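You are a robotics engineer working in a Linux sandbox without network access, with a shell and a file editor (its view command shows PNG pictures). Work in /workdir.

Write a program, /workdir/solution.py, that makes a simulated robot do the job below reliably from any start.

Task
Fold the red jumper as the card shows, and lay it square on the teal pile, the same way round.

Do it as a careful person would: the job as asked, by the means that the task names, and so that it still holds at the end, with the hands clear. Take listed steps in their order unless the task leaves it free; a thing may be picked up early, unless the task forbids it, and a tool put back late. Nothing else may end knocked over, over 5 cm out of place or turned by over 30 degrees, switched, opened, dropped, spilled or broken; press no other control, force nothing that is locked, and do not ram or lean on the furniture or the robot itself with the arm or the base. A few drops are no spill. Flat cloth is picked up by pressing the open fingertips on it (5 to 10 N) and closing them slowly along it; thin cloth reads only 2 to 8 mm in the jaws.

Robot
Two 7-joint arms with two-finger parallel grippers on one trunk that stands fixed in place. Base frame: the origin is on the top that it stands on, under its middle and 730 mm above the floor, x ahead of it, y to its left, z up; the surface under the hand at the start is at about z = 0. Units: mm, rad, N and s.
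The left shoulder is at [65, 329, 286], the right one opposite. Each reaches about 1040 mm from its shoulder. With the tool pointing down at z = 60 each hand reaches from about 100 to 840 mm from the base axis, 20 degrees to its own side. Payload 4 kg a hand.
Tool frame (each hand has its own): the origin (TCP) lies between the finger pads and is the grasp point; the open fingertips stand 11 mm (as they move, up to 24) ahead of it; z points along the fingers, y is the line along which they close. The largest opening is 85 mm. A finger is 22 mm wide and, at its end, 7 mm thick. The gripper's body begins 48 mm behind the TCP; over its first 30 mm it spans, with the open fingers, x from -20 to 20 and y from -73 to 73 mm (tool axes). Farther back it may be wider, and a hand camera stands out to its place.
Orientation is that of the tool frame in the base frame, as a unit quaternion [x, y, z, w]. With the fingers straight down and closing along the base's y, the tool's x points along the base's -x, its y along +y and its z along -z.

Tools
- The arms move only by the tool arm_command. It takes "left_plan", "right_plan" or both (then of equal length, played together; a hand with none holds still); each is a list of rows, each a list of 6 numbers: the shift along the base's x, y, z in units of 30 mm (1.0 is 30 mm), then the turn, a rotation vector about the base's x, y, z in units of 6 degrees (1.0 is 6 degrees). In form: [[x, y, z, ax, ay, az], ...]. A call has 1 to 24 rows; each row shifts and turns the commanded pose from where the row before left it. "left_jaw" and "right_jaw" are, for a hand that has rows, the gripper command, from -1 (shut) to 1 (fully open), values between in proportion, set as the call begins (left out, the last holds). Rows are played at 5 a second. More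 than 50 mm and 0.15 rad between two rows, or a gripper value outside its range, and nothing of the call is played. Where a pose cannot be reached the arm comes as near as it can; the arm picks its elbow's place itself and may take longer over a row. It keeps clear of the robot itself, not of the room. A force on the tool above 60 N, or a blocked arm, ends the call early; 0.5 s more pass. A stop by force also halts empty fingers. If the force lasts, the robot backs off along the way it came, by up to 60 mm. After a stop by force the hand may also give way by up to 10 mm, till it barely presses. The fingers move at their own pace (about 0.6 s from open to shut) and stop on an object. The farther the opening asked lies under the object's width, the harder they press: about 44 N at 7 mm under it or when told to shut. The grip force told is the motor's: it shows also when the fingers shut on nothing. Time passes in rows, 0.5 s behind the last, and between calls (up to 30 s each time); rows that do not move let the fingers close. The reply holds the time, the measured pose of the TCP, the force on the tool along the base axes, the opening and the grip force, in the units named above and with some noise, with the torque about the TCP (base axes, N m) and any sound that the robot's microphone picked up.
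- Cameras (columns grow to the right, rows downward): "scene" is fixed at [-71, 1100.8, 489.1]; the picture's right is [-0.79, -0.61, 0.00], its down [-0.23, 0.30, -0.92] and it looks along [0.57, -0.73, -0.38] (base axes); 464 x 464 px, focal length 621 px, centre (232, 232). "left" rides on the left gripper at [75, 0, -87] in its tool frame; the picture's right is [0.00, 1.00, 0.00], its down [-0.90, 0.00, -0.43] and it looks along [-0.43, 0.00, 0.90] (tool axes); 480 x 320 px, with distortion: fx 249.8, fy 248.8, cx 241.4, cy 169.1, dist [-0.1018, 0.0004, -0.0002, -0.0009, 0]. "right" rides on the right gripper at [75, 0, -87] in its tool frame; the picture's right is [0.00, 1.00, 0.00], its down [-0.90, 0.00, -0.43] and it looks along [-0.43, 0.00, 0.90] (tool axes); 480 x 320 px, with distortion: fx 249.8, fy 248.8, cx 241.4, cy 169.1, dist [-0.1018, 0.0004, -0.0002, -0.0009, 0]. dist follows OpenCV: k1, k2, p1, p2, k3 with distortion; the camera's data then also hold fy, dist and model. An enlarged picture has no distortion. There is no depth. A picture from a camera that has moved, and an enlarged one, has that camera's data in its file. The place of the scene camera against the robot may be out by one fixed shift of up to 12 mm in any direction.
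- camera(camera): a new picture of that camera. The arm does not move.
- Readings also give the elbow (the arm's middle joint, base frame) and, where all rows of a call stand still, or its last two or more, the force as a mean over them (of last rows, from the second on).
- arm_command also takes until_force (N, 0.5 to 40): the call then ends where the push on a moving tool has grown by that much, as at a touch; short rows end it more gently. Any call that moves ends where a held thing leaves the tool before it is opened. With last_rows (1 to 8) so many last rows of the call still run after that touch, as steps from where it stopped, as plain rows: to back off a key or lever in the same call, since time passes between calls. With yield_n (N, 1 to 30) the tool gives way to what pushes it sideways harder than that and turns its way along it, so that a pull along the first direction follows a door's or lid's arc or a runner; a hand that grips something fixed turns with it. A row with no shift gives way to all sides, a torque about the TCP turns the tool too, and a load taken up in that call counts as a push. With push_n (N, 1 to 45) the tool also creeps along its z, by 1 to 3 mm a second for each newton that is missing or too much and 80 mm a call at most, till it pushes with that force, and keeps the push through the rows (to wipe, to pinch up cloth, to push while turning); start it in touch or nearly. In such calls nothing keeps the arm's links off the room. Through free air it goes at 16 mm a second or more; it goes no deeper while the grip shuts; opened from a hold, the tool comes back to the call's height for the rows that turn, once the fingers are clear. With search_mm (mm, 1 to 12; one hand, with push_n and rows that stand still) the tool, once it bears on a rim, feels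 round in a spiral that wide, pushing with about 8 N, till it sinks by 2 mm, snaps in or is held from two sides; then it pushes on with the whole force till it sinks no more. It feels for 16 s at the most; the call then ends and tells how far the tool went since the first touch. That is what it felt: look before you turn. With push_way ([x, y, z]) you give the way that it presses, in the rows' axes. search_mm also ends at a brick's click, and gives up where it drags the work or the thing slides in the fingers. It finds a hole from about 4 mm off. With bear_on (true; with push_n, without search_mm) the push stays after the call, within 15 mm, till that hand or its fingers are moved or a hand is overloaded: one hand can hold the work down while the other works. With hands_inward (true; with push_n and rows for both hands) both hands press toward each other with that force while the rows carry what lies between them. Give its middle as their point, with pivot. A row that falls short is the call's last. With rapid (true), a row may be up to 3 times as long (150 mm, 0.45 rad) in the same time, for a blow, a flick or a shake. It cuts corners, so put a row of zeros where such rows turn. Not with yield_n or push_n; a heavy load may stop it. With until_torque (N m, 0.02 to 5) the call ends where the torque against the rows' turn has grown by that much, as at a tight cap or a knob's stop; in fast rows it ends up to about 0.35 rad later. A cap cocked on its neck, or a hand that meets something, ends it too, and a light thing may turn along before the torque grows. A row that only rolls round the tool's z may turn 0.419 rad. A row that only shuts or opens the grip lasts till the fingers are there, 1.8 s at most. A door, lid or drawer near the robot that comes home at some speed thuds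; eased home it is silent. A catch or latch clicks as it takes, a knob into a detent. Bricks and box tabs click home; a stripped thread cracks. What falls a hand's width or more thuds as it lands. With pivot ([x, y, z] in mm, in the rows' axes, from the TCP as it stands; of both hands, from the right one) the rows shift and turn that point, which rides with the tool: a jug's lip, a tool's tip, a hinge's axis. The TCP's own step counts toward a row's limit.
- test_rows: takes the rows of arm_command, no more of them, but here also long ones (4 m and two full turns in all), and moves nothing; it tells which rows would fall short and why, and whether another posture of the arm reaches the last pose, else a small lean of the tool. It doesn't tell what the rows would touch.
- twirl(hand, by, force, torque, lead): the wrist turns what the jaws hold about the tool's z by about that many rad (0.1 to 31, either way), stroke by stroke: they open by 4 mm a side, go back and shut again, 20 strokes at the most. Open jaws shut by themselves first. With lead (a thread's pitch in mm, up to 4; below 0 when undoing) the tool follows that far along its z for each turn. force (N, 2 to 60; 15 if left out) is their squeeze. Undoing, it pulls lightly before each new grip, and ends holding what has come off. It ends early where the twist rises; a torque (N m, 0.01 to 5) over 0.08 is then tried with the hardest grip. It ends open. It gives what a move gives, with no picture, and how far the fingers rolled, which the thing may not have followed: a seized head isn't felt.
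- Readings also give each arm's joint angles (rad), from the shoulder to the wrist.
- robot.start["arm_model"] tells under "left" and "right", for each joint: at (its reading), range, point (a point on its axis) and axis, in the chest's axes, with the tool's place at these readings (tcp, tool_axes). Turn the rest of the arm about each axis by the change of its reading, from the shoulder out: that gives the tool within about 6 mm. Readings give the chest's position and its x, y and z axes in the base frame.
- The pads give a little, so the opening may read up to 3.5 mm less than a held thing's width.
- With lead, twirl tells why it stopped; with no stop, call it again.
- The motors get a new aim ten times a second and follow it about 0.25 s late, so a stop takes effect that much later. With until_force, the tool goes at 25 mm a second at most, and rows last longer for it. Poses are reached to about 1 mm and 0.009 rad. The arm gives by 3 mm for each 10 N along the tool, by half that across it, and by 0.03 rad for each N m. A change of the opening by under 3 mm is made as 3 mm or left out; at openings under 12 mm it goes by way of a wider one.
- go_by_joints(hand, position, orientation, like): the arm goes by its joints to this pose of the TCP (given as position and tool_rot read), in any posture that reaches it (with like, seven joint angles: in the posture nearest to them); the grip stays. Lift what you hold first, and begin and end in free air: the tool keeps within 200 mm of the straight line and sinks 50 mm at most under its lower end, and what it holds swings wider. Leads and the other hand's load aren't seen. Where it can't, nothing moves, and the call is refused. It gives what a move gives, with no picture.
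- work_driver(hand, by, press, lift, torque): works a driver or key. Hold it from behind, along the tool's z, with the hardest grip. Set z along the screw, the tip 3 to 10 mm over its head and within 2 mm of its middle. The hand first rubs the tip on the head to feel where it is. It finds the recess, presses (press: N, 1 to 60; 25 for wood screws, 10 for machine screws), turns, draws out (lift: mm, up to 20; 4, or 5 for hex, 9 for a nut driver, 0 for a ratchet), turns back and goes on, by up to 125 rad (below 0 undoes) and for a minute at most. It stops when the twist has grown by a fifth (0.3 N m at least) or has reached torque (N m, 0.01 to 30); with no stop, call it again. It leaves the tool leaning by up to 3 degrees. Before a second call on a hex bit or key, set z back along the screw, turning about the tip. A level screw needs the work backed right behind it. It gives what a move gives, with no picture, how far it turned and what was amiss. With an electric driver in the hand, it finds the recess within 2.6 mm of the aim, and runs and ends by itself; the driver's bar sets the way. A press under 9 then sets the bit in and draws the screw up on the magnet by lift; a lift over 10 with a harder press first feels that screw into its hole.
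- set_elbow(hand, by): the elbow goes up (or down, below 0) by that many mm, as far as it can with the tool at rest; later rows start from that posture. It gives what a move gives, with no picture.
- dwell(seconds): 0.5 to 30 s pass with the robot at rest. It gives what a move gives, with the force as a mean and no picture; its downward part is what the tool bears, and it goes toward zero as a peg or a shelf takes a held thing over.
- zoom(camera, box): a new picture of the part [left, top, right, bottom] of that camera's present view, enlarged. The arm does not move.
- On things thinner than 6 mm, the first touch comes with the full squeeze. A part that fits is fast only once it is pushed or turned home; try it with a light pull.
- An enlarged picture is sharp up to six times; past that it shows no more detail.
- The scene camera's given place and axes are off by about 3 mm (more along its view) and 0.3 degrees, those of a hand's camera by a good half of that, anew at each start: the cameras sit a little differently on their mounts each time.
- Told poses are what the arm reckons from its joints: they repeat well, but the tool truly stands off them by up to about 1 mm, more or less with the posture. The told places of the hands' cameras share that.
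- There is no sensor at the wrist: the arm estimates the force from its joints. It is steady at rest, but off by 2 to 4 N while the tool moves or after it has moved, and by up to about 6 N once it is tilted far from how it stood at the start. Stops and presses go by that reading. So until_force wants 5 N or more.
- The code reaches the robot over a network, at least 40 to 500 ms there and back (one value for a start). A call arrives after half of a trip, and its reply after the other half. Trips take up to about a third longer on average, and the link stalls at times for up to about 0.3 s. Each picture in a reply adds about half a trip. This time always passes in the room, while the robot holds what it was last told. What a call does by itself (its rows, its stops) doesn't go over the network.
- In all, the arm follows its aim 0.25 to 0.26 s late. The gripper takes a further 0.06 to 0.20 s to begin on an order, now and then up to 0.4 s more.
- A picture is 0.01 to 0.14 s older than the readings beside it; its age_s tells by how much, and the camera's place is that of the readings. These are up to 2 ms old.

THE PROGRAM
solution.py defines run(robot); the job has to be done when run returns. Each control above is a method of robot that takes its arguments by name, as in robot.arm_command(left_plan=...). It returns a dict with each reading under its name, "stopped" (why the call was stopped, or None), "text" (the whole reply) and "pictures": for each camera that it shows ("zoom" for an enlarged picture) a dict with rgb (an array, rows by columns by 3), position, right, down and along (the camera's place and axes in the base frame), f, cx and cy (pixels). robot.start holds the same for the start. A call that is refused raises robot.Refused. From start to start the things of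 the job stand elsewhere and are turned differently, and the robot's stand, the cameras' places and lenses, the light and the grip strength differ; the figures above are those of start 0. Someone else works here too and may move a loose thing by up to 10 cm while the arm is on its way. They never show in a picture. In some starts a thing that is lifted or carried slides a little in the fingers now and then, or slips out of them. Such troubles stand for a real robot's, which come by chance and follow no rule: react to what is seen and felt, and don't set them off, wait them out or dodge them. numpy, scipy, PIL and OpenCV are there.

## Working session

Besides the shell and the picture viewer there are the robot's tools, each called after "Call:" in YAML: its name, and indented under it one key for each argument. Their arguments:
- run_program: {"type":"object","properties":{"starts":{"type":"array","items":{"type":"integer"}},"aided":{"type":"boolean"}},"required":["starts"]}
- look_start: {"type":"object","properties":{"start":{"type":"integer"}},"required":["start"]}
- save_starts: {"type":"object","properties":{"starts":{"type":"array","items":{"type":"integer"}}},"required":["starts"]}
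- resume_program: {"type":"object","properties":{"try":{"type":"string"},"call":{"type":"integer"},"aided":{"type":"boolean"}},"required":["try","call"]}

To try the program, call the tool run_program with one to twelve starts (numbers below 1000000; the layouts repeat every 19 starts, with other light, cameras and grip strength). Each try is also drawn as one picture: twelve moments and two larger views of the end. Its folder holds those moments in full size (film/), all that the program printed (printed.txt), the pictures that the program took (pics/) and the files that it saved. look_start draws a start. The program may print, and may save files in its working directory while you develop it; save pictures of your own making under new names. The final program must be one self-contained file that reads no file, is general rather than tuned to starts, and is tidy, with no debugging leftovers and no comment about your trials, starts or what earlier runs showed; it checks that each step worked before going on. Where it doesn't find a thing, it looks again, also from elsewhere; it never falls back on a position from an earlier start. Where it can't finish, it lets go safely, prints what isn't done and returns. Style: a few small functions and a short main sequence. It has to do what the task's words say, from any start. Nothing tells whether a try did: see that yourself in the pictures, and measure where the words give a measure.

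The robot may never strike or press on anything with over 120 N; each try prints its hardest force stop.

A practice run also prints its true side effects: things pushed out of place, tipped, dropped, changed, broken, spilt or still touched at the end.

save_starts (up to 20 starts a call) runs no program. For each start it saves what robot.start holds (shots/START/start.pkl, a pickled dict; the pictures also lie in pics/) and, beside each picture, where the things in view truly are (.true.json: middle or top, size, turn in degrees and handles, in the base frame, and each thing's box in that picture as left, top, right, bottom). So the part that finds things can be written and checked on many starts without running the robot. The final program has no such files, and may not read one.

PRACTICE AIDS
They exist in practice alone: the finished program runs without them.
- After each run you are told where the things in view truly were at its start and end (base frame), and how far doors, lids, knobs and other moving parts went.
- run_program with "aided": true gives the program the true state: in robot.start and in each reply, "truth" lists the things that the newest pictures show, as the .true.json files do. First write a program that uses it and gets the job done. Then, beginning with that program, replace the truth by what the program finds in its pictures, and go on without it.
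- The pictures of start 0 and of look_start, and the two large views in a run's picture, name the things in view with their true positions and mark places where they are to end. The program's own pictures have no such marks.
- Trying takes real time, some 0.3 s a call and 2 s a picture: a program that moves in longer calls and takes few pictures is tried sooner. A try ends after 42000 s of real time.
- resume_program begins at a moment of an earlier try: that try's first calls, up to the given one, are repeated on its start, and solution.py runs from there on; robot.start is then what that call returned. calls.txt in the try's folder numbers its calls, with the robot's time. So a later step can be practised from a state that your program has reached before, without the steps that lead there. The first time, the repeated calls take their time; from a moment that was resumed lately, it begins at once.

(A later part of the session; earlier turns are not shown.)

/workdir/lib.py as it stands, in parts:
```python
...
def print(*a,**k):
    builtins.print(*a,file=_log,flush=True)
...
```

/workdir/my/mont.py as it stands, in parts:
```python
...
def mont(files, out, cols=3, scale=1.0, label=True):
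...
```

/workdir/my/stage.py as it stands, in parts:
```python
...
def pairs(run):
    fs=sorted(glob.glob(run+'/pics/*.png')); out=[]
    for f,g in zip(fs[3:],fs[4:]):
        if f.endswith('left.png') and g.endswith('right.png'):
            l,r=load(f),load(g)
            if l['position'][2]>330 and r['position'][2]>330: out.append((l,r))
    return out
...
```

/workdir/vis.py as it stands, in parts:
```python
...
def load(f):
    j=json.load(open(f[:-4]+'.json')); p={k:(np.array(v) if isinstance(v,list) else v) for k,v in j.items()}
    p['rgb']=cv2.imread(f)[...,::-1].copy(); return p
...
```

View /workdir/my/m.png

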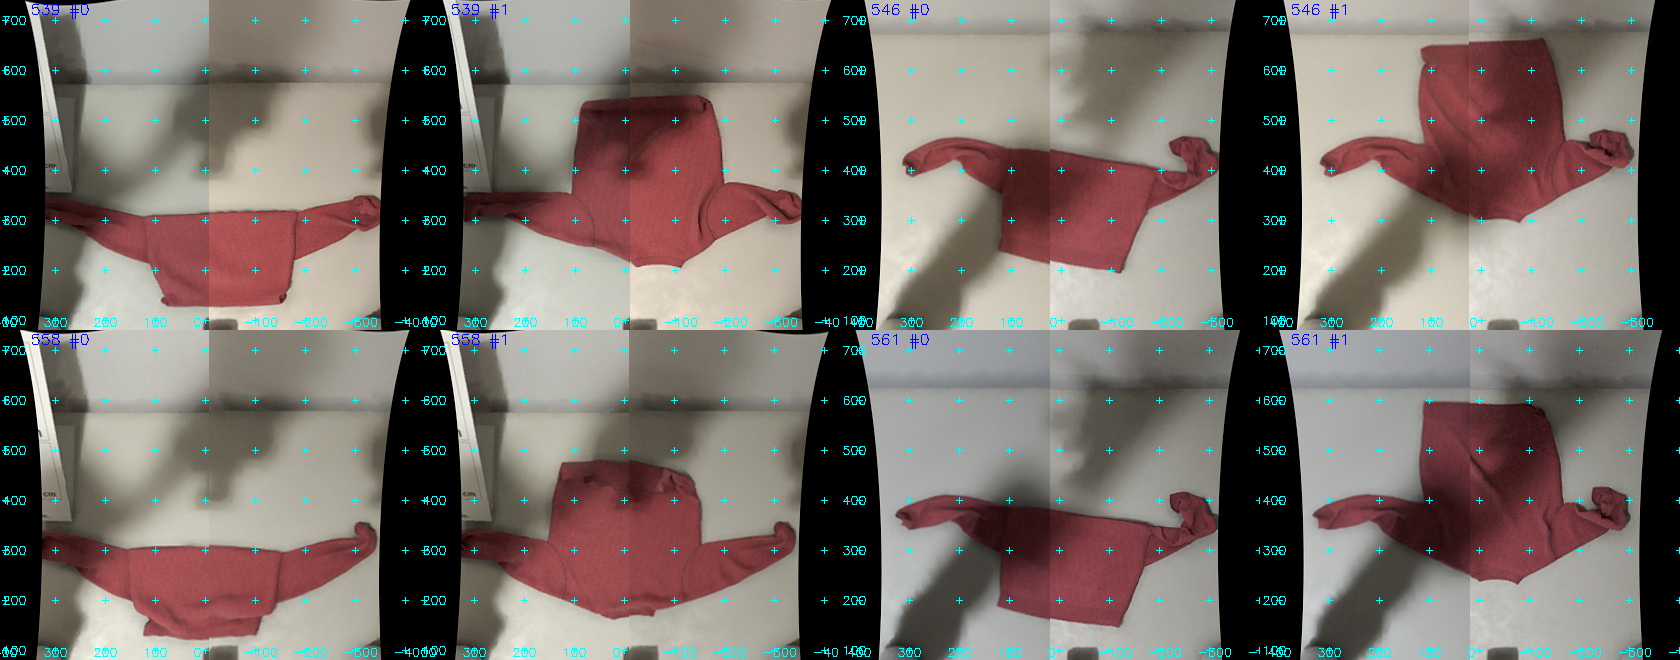

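```bash
cd /workdir && for s in 533 537 541 563 568; do echo == $s; grep "^\[gather\|^\[lifted" runs/030_start$s/log.txt | sed 's/real=[0-9]* //' | cut -c1-170; done; ls runs/030_start537/pics | grep png | tail -32 | tr '\n' ' '; cat my/mont.py
```

```text
== 533
[gather 54] t=337.0 l:[368, 171, 170, 90, 0, 0] F[1, 0, 0] w40.4 sw-2 r:[314, -55, 0, 94, 7, 1] F[0, 0, 5] w54.8 sw0
[gather 41] t=339.0 l:[368, 171, 170, 90, 0, 0] F[1, 0, 0] w40.4 sw-2 r:[320, -55, 3, 93, 9, 0] F[0, 0, 6] w41.2 sw-1
[gather 28] t=340.6 l:[368, 171, 170, 90, 0, 0] F[1, 0, 0] w40.4 sw-2 r:[326, -54, 4, 93, 11, 1] F[1, 0, 6] w26.8 sw-3
[gather 14] t=342.5 l:[368, 171, 170, 90, 0, 0] F[1, 0, 0] w40.4 sw-2 r:[334, -53, 6, 93, 11, 1] F[0, 1, 12] w12.8 sw-3
[gather 0] t=344.1 l:[368, 171, 170, 90, 0, 0] F[1, 0, 0] w40.4 sw-2 r:[339, -53, 6, 93, 9, 0] F[-3, 0, 16] w7.2 sw0
[gathered] t=345.2 l:[368, 171, 170, 90, 0, 0] F[1, 0, 0] w40.4 sw-2 r:[339, -54, 10, 93, 7, 0] F[0, 0, 2] w6.8 sw2
[gather 54] t=351.7 l:[306, 75, 0, 93, 7, 0] F[1, 0, 8] w55.2 sw-4 r:[340, -55, 13, 93, 6, 20] F[2, 1, -1] w6.8 sw13
[gather 41] t=353.6 l:[312, 74, 2, 93, 9, 0] F[-1, 0, 8] w41.6 sw-5 r:[339, -55, 13, 93, 6, 20] F[2, 1, -1] w6.8 sw13
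[gather 28] t=355.2 l:[319, 75, 4, 93, 11, 1] F[-2, -1, 10] w26.4 sw-7 r:[339, -55, 13, 93, 6, 20] F[2, 1, -1] w6.8 sw13
[gather 14] t=356.6 l:[325, 75, 5, 93, 11, 0] F[-2, -1, 14] w12.8 sw-7 r:[339, -55, 13, 93, 6, 20] F[2, 1, -1] w6.8 sw13
[gather 0] t=358.2 l:[332, 74, 5, 93, 9, 0] F[-5, 0, 18] w6.8 sw-4 r:[340, -55, 13, 93, 6, 20] F[2, 1, -1] w6.8 sw13
[gathered] t=359.3 l:[332, 76, 9, 94, 7, 1] F[0, -2, 1] w6.0 sw-3 r:[339, -55, 13, 93, 6, 20] F[2, 1, -1] w6.8 sw13
[lifted] t=364.4 l:[412, 81, 236, 93, 0, -12] F[1, 0, 1] w4.8 sw7 r:[419, -51, 236, 93, -1, 10] F[0, 0, -2] w6.8 sw17
== 537
[gather 54] t=273.8 l:[252, -41, 0, 92, 7, 0] F[0, -1, 6] w54.0 sw-7 r:[311, -264, 169, 90, 0, 0] F[2, 1, 2] w40.5 sw2
[gather 41] t=275.3 l:[258, -41, 2, 91, 9, 0] F[-3, 0, 6] w41.6 sw-8 r:[311, -264, 169, 90, 0, 0] F[2, 1, 2] w40.5 sw2
[gather 28] t=276.8 l:[265, -41, 3, 91, 11, 0] F[-2, -1, 8] w27.9 sw-11 r:[311, -264, 169, 90, 0, 0] F[2, 1, 2] w40.5 sw2
[gather 14] t=278.4 l:[273, -41, 4, 91, 12, 0] F[0, 0, 8] w13.1 sw-11 r:[311, -264, 169, 90, 0, 0] F[2, 2, 2] w40.5 sw2
[gather 0] t=279.8 l:[279, -41, 4, 91, 9, 0] F[-3, 0, 13] w5.5 sw-9 r:[311, -264, 169, 90, 0, 0] F[1, 1, 2] w40.5 sw2
[gathered] t=280.8 l:[279, -40, 9, 91, 7, 1] F[1, -1, 1] w4.8 sw-8 r:[311, -264, 169, 90, 0, 0] F[1, 1, 2] w40.5 sw2
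[gather 64] t=284.8 l:[248, -40, -2, 91, 7, 0] F[1, 0, 5] w65.2 sw-8 r:[311, -264, 169, 90, 0, 0] F[2, 1, 2] w40.5 sw2
[gather 51] t=286.4 l:[253, -41, 1, 91, 9, 0] F[-3, 0, 6] w52.1 sw-10 r:[311, -264, 169, 90, 0, 0] F[1, 2, 2] w40.5 sw2
[gather 38] t=287.8 l:[260, -40, 3, 92, 11, 0] F[-3, 1, 7] w38.4 sw-12 r:[311, -264, 169, 90, 0, 0] F[2, 2, 2] w40.5 sw2
[gather 14] t=289.7 l:[274, -40, 3, 91, 12, 0] F[0, 0, 7] w14.1 sw-12 r:[311, -264, 169, 90, 0, 0] F[2, 1, 2] w40.5 sw2
[gather 0] t=291.2 l:[280, -41, 4, 91, 9, 0] F[-2, 1, 13] w6.5 sw-10 r:[311, -264, 169, 90, 0, 0] F[2, 1, 2] w40.5 sw2
[gathered] t=292.7 l:[280, -39, 9, 91, 7, 1] F[1, -1, 1] w3.2 sw-8 r:[311, -264, 169, 90, 0, 0] F[2, 2, 2] w40.5 sw2
[gather 54] t=298.2 l:[279, -40, 13, 91, 7, -27] F[0, -1, 0] w3.2 sw15 r:[255, -170, 1, 91, 7, -7] F[2, 0, 12] w55.3 sw-3
[gather 41] t=299.8 l:[279, -40, 13, 91, 7, -27] F[0, -1, 0] w3.2 sw15 r:[261, -169, 4, 91, 9, -8] F[-1, -1, 12] w41.6 sw-4
[gather 28] t=301.2 l:[279, -40, 13, 91, 7, -27] F[0, -1, 0] w3.2 sw15 r:[268, -169, 5, 91, 11, -9] F[0, -2, 11] w27.6 sw-7
[gather 14] t=302.8 l:[279, -40, 13, 91, 7, -27] F[0, -1, 0] w3.2 sw15 r:[275, -168, 6, 91, 12, -8] F[-1, 0, 18] w16.0 sw-8
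[gather 0] t=304.2 l:[279, -40, 13, 91, 7, -27] F[0, -1, 0] w3.2 sw15 r:[282, -169, 6, 91, 9, -5] F[-1, -3, 24] w8.4 sw-4
[gathered] t=305.2 l:[279, -39, 13, 91, 7, -27] F[0, -1, 0] w3.2 sw15 r:[281, -169, 11, 91, 7, -3] F[0, 0, 7] w7.2 sw1
[lifted] t=309.5 l:[359, -36, 238, 91, 0, -12] F[0, -1, -1] w3.2 sw4 r:[363, -168, 235, 92, 0, 10] F[2, 1, 1] w6.8 sw13
== 541
[gather 54] t=349.0 l:[363, 225, 170, 90, 0, 1] F[-1, -2, 0] w40.0 sw1 r:[314, 0, 0, 91, 7, 0] F[-1, -2, 9] w54.7 sw1
[gather 41] t=351.4 l:[363, 225, 170, 90, 0, 1] F[-1, -2, 0] w40.0 sw1 r:[319, 0, 2, 91, 9, 0] F[-3, 0, 9] w41.2 sw-1
[gather 28] t=353.1 l:[363, 225, 170, 90, 0, 1] F[-1, -2, 0] w40.0 sw1 r:[327, 1, 3, 91, 12, 0] F[-2, 0, 9] w25.3 sw-3
[gather 14] t=355.5 l:[363, 225, 170, 90, 0, 1] F[-1, -2, 0] w40.0 sw1 r:[335, 1, 4, 91, 11, 0] F[-1, -2, 12] w14.5 sw-2
[gather 0] t=357.2 l:[363, 225, 170, 90, 0, 1] F[-1, -2, 0] w40.0 sw1 r:[341, 2, 5, 91, 9, 1] F[-2, -2, 17] w7.6 sw0
[gathered] t=358.4 l:[363, 225, 170, 90, 0, 1] F[-1, -2, 0] w40.0 sw1 r:[341, 0, 9, 91, 6, 0] F[0, 0, 1] w6.4 sw2
[gather 54] t=365.2 l:[312, 130, 0, 91, 7, 0] F[0, -1, 10] w54.5 sw-2 r:[340, 0, 13, 91, 7, 20] F[1, 1, 1] w6.0 sw11
[gather 41] t=367.6 l:[317, 130, 2, 91, 9, 0] F[-1, -1, 8] w41.6 sw-4 r:[340, 0, 13, 91, 7, 20] F[1, 1, 1] w6.0 sw11
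[gather 28] t=369.3 l:[324, 130, 3, 91, 11, 0] F[-2, 0, 10] w27.6 sw-6 r:[340, 0, 13, 91, 7, 20] F[1, 1, 1] w6.0 sw11
[gather 14] t=371.6 l:[333, 130, 5, 91, 11, 0] F[0, -1, 13] w12.4 sw-6 r:[340, 0, 13, 91, 7, 20] F[1, 1, 1] w6.0 sw11
[gather 0] t=373.3 l:[339, 129, 5, 91, 9, 0] F[-3, 0, 18] w4.4 sw-3 r:[340, 0, 13, 91, 7, 20] F[1, 1, 1] w6.0 sw11
[gathered] t=374.6 l:[338, 131, 9, 91, 7, 0] F[-1, 0, 2] w3.9 sw-1 r:[340, 0, 13, 91, 7, 20] F[1, 1, 1] w6.0 sw11
[gather 64] t=380.2 l:[305, 129, -2, 91, 7, 0] F[1, -2, 7] w65.1 sw-2 r:[340, 0, 13, 91, 7, 20] F[1, 1, 1] w6.0 sw11
[gather 51] t=382.5 l:[310, 129, 1, 91, 9, 0] F[-4, 0, 10] w52.0 sw-4 r:[340, 0, 13, 91, 7, 20] F[1, 1, 1] w6.0 sw11
[gather 38] t=384.2 l:[316, 129, 3, 91, 11, 0] F[-5, -1, 9] w38.9 sw-6 r:[340, 0, 13, 91, 7, 20] F[1, 1, 1] w6.0 sw11
[gather 14] t=386.5 l:[331, 130, 3, 91, 12, 0] F[-5, -1, 9] w14.0 sw-7 r:[340, 0, 13, 91, 7, 20] F[1, 1, 2] w6.0 sw11
[gather 0] t=388.3 l:[337, 129, 4, 91, 9, 0] F[-4, 0, 17] w6.9 sw-4 r:[340, 0, 13, 91, 7, 20] F[1, 1, 1] w6.0 sw11
[gathered] t=389.5 l:[337, 131, 8, 91, 7, 1] F[-2, -2, 1] w6.0 sw0 r:[340, 0, 13, 91, 7, 20] F[1, 1, 1] w6.0 sw11
[lifted] t=394.2 l:[418, 133, 237, 91, 0, -12] F[0, -1, -2] w5.5 sw9 r:[420, 1, 238, 91, 0, 10] F[0, -1, -1] w4.8 sw16
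== 563
[gather 62] t=295.0 l:[291, -85, -1, 91, 7, 0] F[0, 2, 7] w62.4 sw-5 r:[311, -310, 169, 90, 0, 0] F[-1, -2, 1] w40.6 sw1
[gather 49] t=296.5 l:[297, -87, 1, 91, 9, 0] F[0, 1, 7] w49.5 sw-6 r:[311, -310, 169, 90, 0, 0] F[-1, -2, 1] w40.6 sw1
[gather 36] t=297.9 l:[303, -86, 3, 91, 11, 0] F[-1, 1, 6] w35.9 sw-9 r:[311, -310, 169, 90, 0, 0] F[-1, -2, 1] w40.6 sw1
[gather 14] t=299.4 l:[315, -86, 5, 91, 11, 0] F[2, 1, 12] w15.2 sw-9 r:[312, -310, 169, 90, 0, 0] F[-1, -2, 1] w40.6 sw1
[gather 0] t=300.8 l:[321, -87, 6, 91, 9, 0] F[-1, 0, 16] w4.7 sw-7 r:[312, -310, 170, 90, 0, 0] F[-1, -2, 1] w40.6 sw1
[gathered] t=301.7 l:[321, -85, 9, 91, 7, 0] F[0, -1, 2] w4.3 sw-6 r:[311, -310, 169, 90, 0, 0] F[-1, -2, 1] w40.6 sw1
[gather 72] t=305.7 l:[286, -85, -5, 91, 6, 0] F[0, 1, 6] w73.3 sw-7 r:[312, -310, 169, 90, 0, 0] F[-1, -2, 1] w40.6 sw1
[gather 59] t=307.1 l:[290, -85, 0, 91, 9, 0] F[-4, 0, 8] w60.1 sw-9 r:[311, -310, 169, 90, 0, 0] F[-1, -2, 1] w40.6 sw1
[gather 46] t=308.6 l:[297, -85, 3, 91, 11, 0] F[-5, 1, 7] w46.8 sw-10 r:[311, -310, 169, 90, 0, 0] F[-1, -2, 1] w40.6 sw1
[gather 14] t=310.0 l:[316, -86, 4, 91, 12, 0] F[0, 0, 9] w14.8 sw-11 r:[312, -310, 169, 90, 0, 0] F[-1, -2, 1] w40.6 sw1
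[gather 0] t=311.6 l:[322, -86, 5, 91, 9, 0] F[-2, 1, 13] w7.0 sw-8 r:[311, -310, 170, 90, 0, 0] F[-1, -2, 1] w40.6 sw1
[gathered] t=312.5 l:[322, -84, 9, 91, 7, 0] F[0, -1, 2] w6.2 sw-7 r:[311, -310, 169, 90, 0, 0] F[-1, -2, 1] w40.6 sw1
[gather 62] t=318.6 l:[321, -86, 13, 91, 7, -29] F[0, 0, 1] w6.2 sw17 r:[293, -216, 0, 91, 7, -9] F[-1, -1, 9] w62.8 sw-5
[gather 49] t=319.6 l:[321, -86, 13, 91, 7, -29] F[0, 0, 1] w6.2 sw17 r:[297, -215, 3, 91, 9, -10] F[-5, 1, 9] w49.5 sw-7
[gather 36] t=321.0 l:[321, -86, 13, 91, 7, -29] F[0, 0, 1] w6.2 sw17 r:[305, -215, 5, 91, 11, -11] F[-4, 1, 10] w35.9 sw-11
[gather 14] t=322.8 l:[321, -86, 13, 91, 7, -29] F[0, 0, 1] w6.2 sw17 r:[319, -215, 6, 91, 12, -9] F[-1, -1, 15] w14.4 sw-10
[gather 0] t=324.2 l:[321, -86, 13, 91, 7, -29] F[0, 0, 1] w6.2 sw17 r:[323, -215, 6, 91, 9, -3] F[-3, -2, 22] w4.3 sw-5
[gathered] t=325.1 l:[321, -86, 13, 91, 7, -29] F[0, -1, 1] w6.2 sw17 r:[324, -215, 9, 91, 7, -1] F[-2, 0, 2] w4.3 sw1
[gather 72] t=329.6 l:[321, -86, 13, 91, 7, -29] F[0, 0, 1] w6.2 sw17 r:[287, -217, -3, 91, 7, -10] F[-2, 0, 9] w73.7 sw-2
[gather 59] t=331.1 l:[321, -86, 13, 91, 7, -29] F[0, 0, 1] w6.2 sw17 r:[289, -217, 2, 91, 8, -11] F[-10, 1, 17] w60.5 sw-3
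[gather 46] t=332.5 l:[321, -86, 13, 91, 7, -29] F[0, -1, 1] w6.2 sw17 r:[294, -218, 5, 91, 11, -12] F[-13, 2, 23] w48.4 sw-8
[gather 14] t=333.9 l:[321, -86, 13, 91, 7, -29] F[0, 0, 1] w6.2 sw17 r:[316, -217, 4, 91, 12, -9] F[-6, -2, 12] w12.9 sw-12
[gather 0] t=335.1 l:[321, -86, 13, 91, 7, -29] F[0, 0, 1] w6.2 sw17 r:[323, -216, 4, 91, 10, -4] F[-7, -1, 20] w6.2 sw-9
[gathered] t=336.6 l:[321, -86, 13, 91, 7, -29] F[0, 0, 1] w6.2 sw17 r:[324, -216, 9, 91, 7, 0] F[-2, -1, 2] w5.9 sw5
[lifted] t=341.2 l:[401, -83, 237, 92, 5, -12] F[-1, 0, 0] w4.3 sw4 r:[403, -214, 237, 91, 5, 10] F[-1, -2, 0] w4.3 sw30
== 568
[gather 62] t=290.4 l:[368, 161, 170, 90, 0, 0] F[2, -1, -1] w40.3 sw-1 r:[314, -62, -1, 90, 7, 0] F[2, -2, 9] w63.1 sw0
[gather 49] t=292.3 l:[368, 161, 170, 90, 0, 0] F[2, -1, -1] w40.3 sw-1 r:[317, -63, 1, 90, 9, 0] F[-5, -1, 10] w50.4 sw-2
[gather 36] t=293.9 l:[368, 161, 170, 90, 0, 0] F[2, -1, -1] w40.3 sw-1 r:[325, -62, 4, 89, 11, 0] F[-3, -1, 9] w36.0 sw-5
[gather 14] t=296.0 l:[368, 161, 170, 90, 0, 0] F[2, -1, -1] w40.3 sw-1 r:[340, -61, 5, 89, 12, 0] F[2, -2, 11] w15.1 sw-4
[gather 0] t=297.6 l:[367, 161, 170, 90, 0, 0] F[2, -1, -1] w40.3 sw-1 r:[345, -61, 6, 90, 9, 0] F[0, -2, 16] w7.2 sw-1
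[gathered] t=298.6 l:[368, 161, 170, 90, 0, 0] F[2, -1, -1] w40.3 sw-1 r:[344, -63, 9, 90, 6, 0] F[2, -2, 2] w6.5 sw2
[gather 62] t=304.3 l:[314, 67, -2, 90, 7, 0] F[0, 0, 7] w62.9 sw-2 r:[344, -63, 14, 90, 7, 20] F[0, 0, 1] w6.0 sw12
[gather 49] t=306.3 l:[318, 66, 1, 90, 9, 0] F[-4, -1, 7] w49.7 sw-4 r:[344, -63, 14, 90, 7, 20] F[0, 0, 1] w6.0 sw12
[gather 36] t=307.8 l:[326, 66, 3, 90, 11, 0] F[-3, 1, 6] w36.7 sw-6 r:[344, -63, 14, 90, 7, 20] F[0, 0, 1] w6.0 sw12
[gather 14] t=309.7 l:[338, 66, 5, 90, 11, 0] F[-1, 0, 9] w15.1 sw-6 r:[344, -63, 14, 90, 7, 20] F[0, 0, 1] w6.0 sw12
[gather 0] t=311.3 l:[344, 65, 5, 90, 9, 0] F[-3, 1, 14] w7.7 sw-4 r:[344, -63, 14, 90, 7, 20] F[0, 0, 1] w6.0 sw12
[gathered] t=312.4 l:[344, 67, 9, 90, 7, 0] F[0, 0, 2] w6.5 sw-2 r:[344, -63, 14, 90, 7, 20] F[0, 0, 1] w6.0 sw12
[lifted] t=317.5 l:[425, 67, 236, 90, -1, -12] F[1, 0, -1] w5.5 sw9 r:[424, -65, 237, 90, 0, 10] F[1, -1, 0] w5.3 sw16
111_left.png 112_right.png 125_left.png 126_right.png 144_left.png 145_right.png 164_left.png 165_right.png 167_scene.png 169_left.png 171_left.png 176_left.png 178_left.png 181_left.png 185_left.png 189_left.png 193_left.png 197_left.png 200_right.png 202_right.png 205_right.png 210_right.png 212_left.png 214_scene.png 216_scene.png 225_left.png 230_left.png 235_left.png 241_left.png 249_left.png 252_left.png 253_scene.png import sys, cv2, numpy as np
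def mont(files, out, cols=3, scale=1.0, label=True):
    ims=[cv2.imread(f) if isinstance(f,str) else f for f in files]
    ims=[cv2.resize(i,None,fx=scale,fy=scale,interpolation=cv2.INTER_CUBIC if scale>1 else cv2.INTER_AREA) for i in ims]
    h=max(i.shape[0] for i in ims); w=max(i.shape[1] for i in ims)
    rows=(len(ims)+cols-1)//cols
    M=np.zeros((rows*h,cols*w,3),np.uint8)
    for k,i in enumerate(ims):
        r,c=divmod(k,cols)
        M[r*h:r*h+i.shape[0],c*w:c*w+i.shape[1]]=i
        if label and isinstance(files[k],str):
            p=files[k].split('/')
            cv2.putText(M,(p[1]+' ' if len(p)>2 else '')+p[-1][:-4],(c*w+4,r*h+14),0,0.45,(0,255,255),1,cv2.LINE_AA)
    cv2.imwrite(out,M)
if __name__=='__main__':
    mont(sys.argv[4:],sys.argv[1],int(sys.argv[2]),float(sys.argv[3]))
```

```bash
cd /workdir && cat > my/gath.py <<'E'
import sys,glob; sys.path.insert(0,'/workdir/my')
from mont import *
ims=[]
for s in sys.argv[2:]:
    run=glob.glob(f'runs/{sys.argv[1]}_start{s}')[0]
    fs=sorted(glob.glob(run+'/pics/*.png')); sc=[i for i,f in enumerate(fs) if 'scene' in f]
    a,b=sc[-4]+2,sc[-3]
    seq=fs[a:b]; print(s,[f.split('/')[-1] for f in seq])
    seq=seq[:4]+seq[-5:] if len(seq)>9 else seq
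    for f in seq[:9]:
        im=cv2.imread(f)[60:280,130:350]; im=(255*(im/255.)**0.6).astype(np.uint8); cv2.putText(im,s+' '+f.split('/')[-1][:5],(2,12),0,0.4,(255,0,0),1); ims.append(im)
mont(ims,'my/m.png',9,1.0)
E
python3 my/gath.py 030 533 537 541 563 568 564
```

```text
533 ['207_right.png', '210_right.png', '213_right.png', '217_right.png', '220_left.png', '222_left.png', '226_left.png', '230_left.png', '232_left.png']
537 ['171_left.png', '176_left.png', '178_left.png', '181_left.png', '185_left.png', '189_left.png', '193_left.png', '197_left.png', '200_right.png', '202_right.png', '205_right.png', '210_right.png', '212_left.png']
541 ['203_right.png', '205_right.png', '208_right.png', '212_right.png', '215_left.png', '218_left.png', '221_left.png', '225_left.png', '229_left.png', '232_left.png', '237_left.png', '239_left.png']
563 ['181_left.png', '184_left.png', '187_left.png', '191_left.png', '195_left.png', '198_left.png', '203_left.png', '206_right.png', '208_right.png', '211_right.png', '215_right.png', '220_right.png', '223_right.png', '227_right.png', '229_left.png']
568 ['166_right.png', '168_right.png', '171_right.png', '175_right.png', '178_left.png', '181_left.png', '184_left.png', '188_left.png', '190_left.png']
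564 ['199_right.png', '202_right.png', '205_right.png', '209_right.png', '212_left.png', '214_left.png', '218_left.png', '222_left.png', '224_left.png']
```

View /workdir/my/m.png

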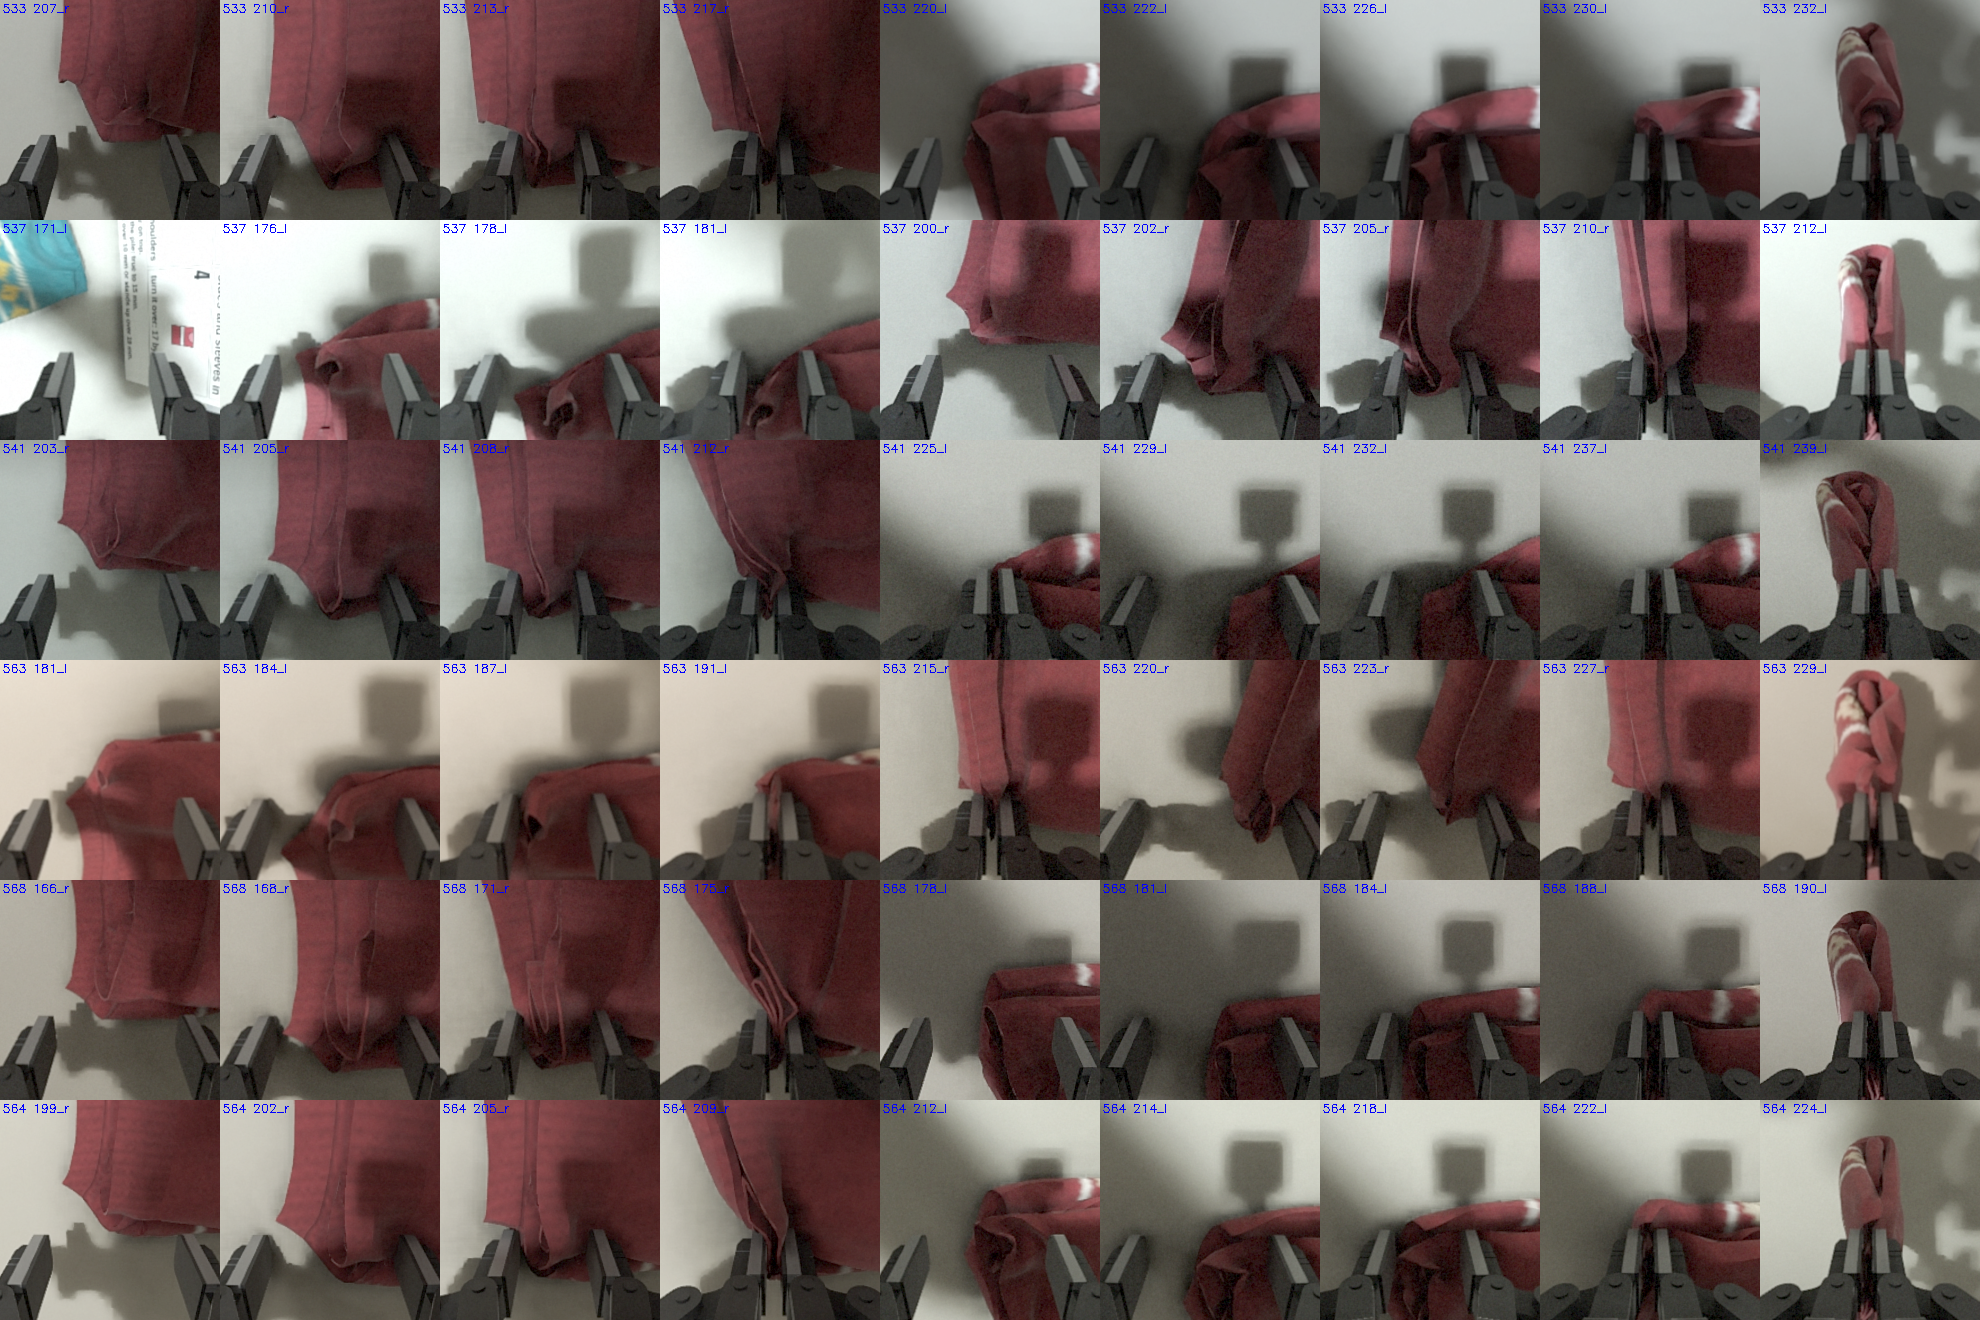

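```bash
cd /workdir && python3 - <<'E'
import json,glob
fs=sorted(glob.glob('shots/*/pics/*scene*.true.json'))[:1] or sorted(glob.glob('shots/*/*.true.json'))[:1] or glob.glob('shots/**/*true.json',recursive=True)[:1]
for f in fs:
    t=json.load(open(f))
    for x in (t if isinstance(t,list) else t.get('things',t)):
        s=json.dumps(x); print(s[:900]); print()
E
grep -h "corners \[" runs/029_start{495,496,500,502,503,504}/log.txt | awk 'NR%3==0' | cut -c1-200; ls runs/029_start500; tail -c 1500 runs/029_start500/printed.txt
```

```text
{"name": "red jumper", "centre": [374.0, 121.0, 24.0], "corners": [[275.0, 64.0, 2.0], [449.0, 20.0, 2.0], [449.0, 167.0, 2.0], [330.0, 191.0, 13.0]], "top_z": 88.0, "own_corners": [[390.0, 217.0, 5.0], [460.0, 32.0, 3.0], [397.0, 78.0, 9.0], [319.0, 117.0, 3.0]], "lies_open": 0.2, "neck": [440.0, 143.0, 1.0], "box": [320, 212, 433, 277]}

    corners [[-88.0, 90.0], [-80.0, -83.0], [74.0, -80.0], [65.0, 70.0]]
    corners [[-88.0, -90.0], [56.0, -90.0], [61.0, 72.0], [-106.0, 82.0]]
    corners [[-107.0, 88.0], [-86.0, -102.0], [55.0, -77.0], [62.0, 64.0]]
    corners [[-88.0, 93.0], [-76.0, -99.0], [74.0, -80.0], [68.0, 73.0]]
    corners [[-85.0, -97.0], [73.0, -74.0], [65.0, 79.0], [-87.0, 95.0]]
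    corners [[-80.0, 73.0], [-57.0, -106.0], [92.0, -96.0], [64.0, 63.0]]
    corners [[-91.0, -103.0], [51.0, -93.0], [58.0, 63.0], [-106.0, 86.0]]
calls.txt
film
film.png
log.txt
pics
printed.txt
solution.py
```

```bash
cd /workdir && python3 - <<'E'
import json,glob
n=0
for f in sorted(glob.glob('shots/**/*true.json',recursive=True)):
    t=json.load(open(f))
    for x in (t if isinstance(t,list) else t.get('things',t)):
        if 'red' not in x['name'] and n<6: print(f,json.dumps(x)[:700]); n+=1
E
ls my/*.png *.png 2>/dev/null; ls runs | head -5
```

```text
shots/1/pics/000_left.true.json {"name": "folded teal jumper", "centre": [336.0, 649.0, 38.0], "size": [184.0, 183.0, 26.0], "yaw": -54.0, "tilt": 0, "foot_top_z": [26.0, 51.0], "box": [138, -34, 352, 134]}
shots/1/pics/000_left.true.json {"name": "folding card", "centre": [610.0, 670.0, 133.0], "size": [420.0, 193.0, 265.0], "yaw": -90.0, "tilt": 0, "foot_top_z": [0.0, 265.0], "box": [53, 166, 439, 362]}
shots/1/pics/000_left.true.json {"name": "folded teal jumper", "centre": [338.0, 664.0, 13.0], "size": [184.0, 183.0, 26.0], "yaw": -56.0, "tilt": 0, "foot_top_z": [-1.0, 27.0], "box": [304, 55, 348, 88]}
shots/1/pics/000_right.true.json {"name": "folded teal jumper", "centre": [336.0, 649.0, 38.0], "size": [184.0, 183.0, 26.0], "yaw": -54.0, "tilt": 0, "foot_top_z": [26.0, 51.0]}
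shots/1/pics/000_right.true.json {"name": "folding card", "centre": [610.0, 670.0, 133.0], "size": [420.0, 193.0, 265.0], "yaw": -90.0, "tilt": 0, "foot_top_z": [0.0, 265.0], "box": [421, 184, 517, 320]}
shots/1/pics/000_right.true.json {"name": "folded teal jumper", "centre": [338.0, 664.0, 13.0], "size": [184.0, 183.0, 26.0], "yaw": -56.0, "tilt": 0, "foot_top_z": [-1.0, 27.0]}
my/m.png
my/m1.png
my/m2.png
my/scenes0.png
my/scenes1.png
002_start1
003_start0
004_start0
005_start0
006_start0
```

```bash
cd /workdir && for r in runs/029_start* runs/030_start*; do echo -n "${r#runs/} "; grep RESULT $r/log.txt | tail -1 | cut -c1-170; echo; done | grep RESULT; cat my/dry.py | head -70; cat src/x_air.py
```

```text
029_start495 RESULT u -83 75 v -79 84 box [-85.2 -85.4] [90.3 92.6] neck [77.1 -9.3] z63.0 top 89.0 cz 66.0 pile 340.0 649.0 37
029_start496 RESULT u -91 76 v -81 77 box [-93.8 -87.2] [83.5 82.4] neck [81.5 13.3] z53.0 top 90.0 cz 67.0 pile 272.0 420.0 -25
029_start500 RESULT u -86 79 v -82 85 box [-88.4 -94.3] [85.3 90.9] neck [84.7  3.9] z53.0 top 89.0 cz 66.0 pile 327.0 273.0 24
029_start502 RESULT u -91 81 v -90 82 box [-90.9 -96.6] [85.9 91.8] neck [85.8 -9.2] z53.0 top 89.0 cz 66.0 pile 334.0 465.0 -19
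029_start503 RESULT u -73 87 v -91 69 box [-80.7 -99.4] [102.3  73.9] neck [ 95.6 -13.7] z57.0 top 91.0 cz 66.0 pile 327.0 683.0 9
029_start504 RESULT u -92 81 v -94 78 box [ -96.5 -100.4] [86.6 84.7] neck [85.6 -5.3] z53.0 top 91.0 cz 65.0 pile 233.0 644.0 -31
029_start513 RESULT u -71 91 v -71 95 box [-71.9 -71.7] [ 97.1 103. ] neck [99.1 15.7] z44.0 top 99.0 cz 67.0 pile 287.0 614.0 16
029_start515 RESULT u -91 76 v -82 80 box [-93.1 -88.5] [81.3 86.1] neck [78.5  6.7] z54.0 top 96.0 cz 66.0 pile 275.0 422.0 -25
029_start518 RESULT u -93 69 v -72 79 box [-99.5 -78.1] [76.3 83.6] neck [72.6  3.1] z57.0 top 102.0 cz 71.0 pile 285.0 343.0 19
029_start522 RESULT u -96 74 v -93 71 box [ -99.4 -100.2] [82.7 75.4] neck [ 75.1 -20.6] z59.0 top 94.0 cz 68.0 pile 328.0 683.0 9
029_start527 RESULT u -101 77 v -84 67 box [-101.8  -86.6] [82.1 76.2] neck [85.5 -4.2] z53.0 top 97.0 cz 67.0 pile 277.0 646.0 -32
030_start533 RESULT u -80 88 v -79 88 box [-83.8 -84.1] [88.9 94.7] neck [84.4  9.1] z59.0 top 92.0 cz 66.0 pile 333.0 650.0 37
030_start537 RESULT u -78 95 v -83 71 box [-77.9 -86.5] [96.3 77.1] neck [ 73.7 -12. ] z57.0 top 93.0 cz 67.0 pile 290.0 345.0 20
030_start541 RESULT u -73 89 v -80 75 box [-78.8 -96.4] [97.9 84.4] neck [88.8 12.9] z58.0 top 106.0 cz 68.0 pile 328.0 683.0 9
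030_start552 RESULT u -85 82 v -83 80 box [-89.5 -90.9] [89.5 85.8] neck [86.8 12.9] z54.0 top 94.0 cz 66.0 pile 332.0 652.0 37
030_start563 RESULT u -87 76 v -81 88 box [ -87.7 -104.7] [80.9 92.8] neck [81.7  1.7] z56.0 top 95.0 cz 67.0 pile 269.0 392.0 -21
030_start564 RESULT u -86 77 v -83 77 box [-89.5 -98. ] [86.3 79.7] neck [81.4 -5.6] z58.0 top 96.0 cz 66.0 pile 326.0 648.0 0
030_start568 RESULT u -95 77 v -86 71 box [-95.9 -95.2] [82.5 76.7] neck [ 81.9 -25. ] z56.0 top 95.0 cz 66.0 pile 328.0 689.0 -25
"""dry run of solution.py against a fake robot with made-up silhouettes: dry.py layout..."""
import sys,os,json,glob; sys.path.insert(0,'/workdir'); sys.path.insert(0,'/workdir/my')
import numpy as np, pickle, cv2
from scipy.spatial.transform import Rotation as Rot
import solution as S
from heaps import truth
LAY={0:(558,605,288,612,-74),1:(610,670,336,649,-54),2:(554,309,273,418,-115),3:(605,410,326,434,-102),4:(411,722,122,725,-71),5:(557,318,288,343,-71),6:(614,325,331,268,-66),7:(459,474,186,491,-83),8:(613,417,334,461,-109),9:(610,702,330,678,-81),10:(508,684,228,646,-123),11:(607,362,336,388,-93),12:(555,346,272,388,-111),13:(606,684,328,644,-90),14:(561,670,278,641,-123),15:(606,446,320,398,-109),16:(604,428,323,444,-90),17:(610,620,329,684,-115),18:(563,459,285,397,-97)}
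class Fake:
    class Refused(Exception): pass
    def __init__(s,k):
        s.start=pickle.load(open(f'/workdir/shots/{k}/start.pkl','rb')); s.st=dict(s.start); s.n=0; s.sw={h:0 for h in S.HANDS}; s.said=-9; s.L=LAY[k]
    def out(s): s.st['stopped']=None; return dict(s.st)
    def fix(s,h):
        p=np.array(s.st[h+'_position']); R=Rot.from_quat(s.st[h+'_tool_rot']); w=p-R.apply([0,0,310]); a=S.Arms(s); a.state=s.st
        j=S.joint_angles(h,w,R,s.sw[h]); s.st[h+'_joint angles']=j.round(2).tolist(); s.st[h+'_elbow']=S.elbow_at(h,w,s.sw[h]).round().tolist(); d=np.linalg.norm(w-S.shoulder(h))
        o=S.OTHER[h]; ow=np.array(s.st[o+'_position'])-Rot.from_quat(s.st[o+'_tool_rot']).apply([0,0,310])
        def line(h,w): e=np.array(s.st[h+'_elbow']); return np.vstack([np.linspace(e,w,8),np.linspace(w,np.array(s.st[h+'_position'])*0.7+0.3*w,6)])
        gap=S.length(line(h,w)[:,None]-line(o,ow)[None]).min()
        cam=p+R.apply([75,0,-87]); cx,cy=s.L[:2]; near=[q.round() for q in (cam,*np.linspace(p,w,6)[1:]) if (q[2]<300 and abs(q[1]-cy)<255 and q[0]>cx-76+0.5*q[2]-50) or q[0]>cx+135-(22 if q is cam else 55)]
        e=np.array(s.st[h+'_elbow']); arm=np.vstack([np.linspace(S.shoulder(h),e,8),np.linspace(e,w,10)]); shelf=np.hypot(np.maximum(cx+135-250-arm[:,0],0),np.maximum(608-arm[:,2],0))
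        if shelf[7]<72 or shelf.min()<52: near.append(f'shelf {shelf[7]:.0f} {shelf.min():.0f}')
        if e[1]<cy-1052: near.append(f'side {e}')
        if os.environ.get('TRACE') and int(os.environ['TRACE'])>s.n>20 and s.n%2==0 and h==os.environ.get('H','right'): print(s.n,h,p.round(),w.round(),e,round(s.sw[h]),np.array2string(j,precision=2),round(shelf.min()))
        if (d>733 or d<250 or j[5]>2 or gap<125 or near) and s.n>s.said+5: s.said=s.n; print('   KIN',h,p.round(),w.round(),round(d),np.array2string(j,precision=2),'gap',round(gap),near)
    def go_by_joints(s,hand,position,orientation,like):
        s.st[hand+'_position']=position; s.st[hand+'_tool_rot']=orientation; a=S.Arms(s); a.state=s.st; p=a.pose(hand)
        s.sw[hand]=min(range(-30,70,3),key=lambda w:abs(S.joint_angles(hand,S.wrist_at(p),S.rotation(p),w)-like)[:4].sum()); s.fix(hand); return s.out()
    def set_elbow(s,hand,by):
        a=S.Arms(s); a.state=s.st; w=S.wrist_at(a.pose(hand)); z=s.st[hand+'_elbow'][2]+by; k=1 if s.sw[hand]>=0 else -1
        s.sw[hand]=k*min(range(10,90),key=lambda q:abs(S.elbow_at(hand,w,k*q)[2]-z)); s.fix(hand); return s.out()
    def arm_command(s,**a):
        n=len(a.get('left_plan',a.get('right_plan'))); assert 1<=n<=24
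        for h in S.HANDS:
            if h+'_jaw' in a: s.st[h+'_width']=max((a[h+'_jaw']+1)*42.5,7)
        for i in range(n):
            s.n+=1
            for h in S.HANDS:
                if h+'_plan' in a:
                    r=np.array(a[h+'_plan'][i]); assert np.linalg.norm(r[:3])*30<=50 and np.radians(np.linalg.norm(r[3:])*6)<=0.15,r
                    p0,R0=np.array(s.st[h+'_position']),Rot.from_quat(s.st[h+'_tool_rot']); R1=Rot.from_rotvec(r[3:]*6,degrees=True)*R0
                    s.sw[h]=float(S.drifting(h,np.array([p0-R0.apply([0,0,310]),p0+r[:3]*30-R1.apply([0,0,310])]),Rot.concatenate([R0,R1]),s.sw[h])[-1,0])
                    s.st[h+'_position']=(s.st[h+'_position']+r[:3]*30).tolist(); s.st[h+'_tool_rot']=(Rot.from_rotvec(r[3:]*6,degrees=True)*Rot.from_quat(s.st[h+'_tool_rot'])).as_quat().tolist(); s.fix(h)
        return s.out()
    def dwell(s,seconds): return s.out()
    def camera(s,camera): return s.start
def shape(polys,o):
    m=np.zeros(S.GRID.shape[:2],np.uint8)
    for p in polys: cv2.fillPoly(m,[((np.array(p)+o-S.GRID[0,0])/2)[:,::-1].round().astype(np.int32)],1)
    return S.GRID[m>0]
def patch(k):
    L=LAY[k]; t=truth(k); c=np.array(t['centre'][:2]); oc=np.array(t['own_corners'])[:,:2]; H=S.Frame(c,S.bearing(oc[0]-oc[1])-90)
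    S.find_card=lambda p,n=None:np.array([L[0]-88.,L[1]]); S.find_pile=lambda p:S.Frame(L[2:4],L[4]+90)
    S.find_tip=lambda pts,way:H.at(34,71) if way>0 else H.at(32,-100)
    def half(k,st):
        b={0:[(0,0),(0,40),(42,148),(150,148),(355,129),(355,0)],1:[(0,0),(0,40),(20,87),(355,87),(355,0)]}[min(st,1)]
        s={0:[[(42,148),(150,148),(180,330),(140,340)]],1:[[(60,80),(170,80),(150,280),(110,280)]],2:[]}[st]
        return [[(u,k*v) for u,v in p] for p in [b]+s]
    seq=[[[(-55,129),(-55,-129),(150,-148),(150,148)],[(100,-330),(140,-330),(140,330),(100,330)]]]+[half(1,a)+half(-1,b) for a,b in ((0,0),(1,0),(1,1),(2,1),(2,2))]+[[[(0,40),(10,88),(185,88),(185,-88),(10,-88),(0,-40)]]]
    def look(arms,y,level=8):
        real_look(arms,y,level); return shape(seq.pop(0),[min(arms.wall-425,260)+int(os.environ.get('DX',0)),y])
    S.look=look; S.report=lambda *a:None; _b=[(-20,8),(7,0)]; S.find_band=lambda *a:_b.pop(0)
    lp=S.largest_patch
real_look=S.look; lp=S.largest_patch
if __name__=='__main__':
    if os.environ.get('Q'): S.log=lambda *a:None
    for k in map(int,sys.argv[1:]):
        print('=====',k); patch(k); f=Fake(k); S.run(f); print('rows',f.n)
def _shape(polys,o):
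    m=np.zeros(GRID.shape[:2],np.uint8)
    for p in polys: cv2.fillPoly(m,[((np.array(p)+o-GRID[0,0])/2)[:,::-1].round().astype(np.int32)],1)
    return GRID[m>0]
def _half(k,st):
    b={0:[(0,0),(0,40),(42,148),(150,148),(355,129),(355,0)],1:[(0,0),(0,40),(20,87),(355,87),(355,0)]}[min(st,1)]
    s={0:[[(42,148),(150,148),(180,330),(140,340)]],1:[[(60,80),(170,80),(150,280),(110,280)]],2:[]}[st]
    return [[(u,k*v) for u,v in p] for p in [b]+s]
_seq=[[[(-55,129),(-55,-129),(150,-148),(150,148)],[(100,-330),(140,-330),(140,330),(100,330)]]]+[_half(1,a)+_half(-1,b) for a,b in ((0,0),(1,0),(1,1),(2,1),(2,2))]+[[[(0,40),(10,88),(185,88),(185,-88),(10,-88),(0,-40)]]]
_look=look
def look(arms,y,level=8):
    arms.picture=lambda c:arms.robot.start['pictures'][c]
    _look(arms,y,level); del arms.picture
    return _shape(_seq.pop(0) if len(_seq)>1 else _seq[0],[min(430,arms.wall-275)+25-(175 if START<57 else 140),y])
_pinch=pinch
def pinch(arms,grips,width,inward=(0,0),press=0.5):
    arms.width=lambda h:3; _pinch(arms,grips,width,inward,press); del arms.width; log(arms,'pinched',True)
def check_held(*a): pass
_let_go=let_go
def let_go(arms,*a): log(arms,'laid',True); _let_go(arms,*a); log(arms,'gone',True)
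_cuffs=locate_cuffs
def locate_cuffs(arms):
    g=_cuffs(arms); c=(g['left']+g['right'])[:2]/2-[40,0]; y=clear_line(arms,arms.pile).origin[1]
    arms.move({'left':pose((arms.wall-360,c[1]+250),200,45),'right':pose(c,150,0)},jaw=85)
    arms.move({'right':pose(c,8,0)}); arms.hold(['right'],0); log(arms,'heap held')
    x=min(c[0],arms.wall-260)
    arms.move({'right':[pose((x,c[1]-100),130,0),pose((x,max(y-520,arms.card[1]-1030)),130,0)]}); arms.hold(['right'],85)
    arms.move({'right':pose((arms.wall-350,y-450),260,0)}); arms.robot.dwell(seconds=2); arms.picture('scene')
    arms.move({h:pose(g[h][:2],180,outward(h,g[h][:2])) for h in HANDS})
    return g
_pile=locate_pile
def locate_pile(arms): arms.pile=_pile(arms); return arms.pile
def snap(*a): pass
def report(arms,*a): log(arms,'end')
def show_truth(a): pass
_b=[(-20,8),(7,0)]
def find_band(*a): return _b.pop(0)
```

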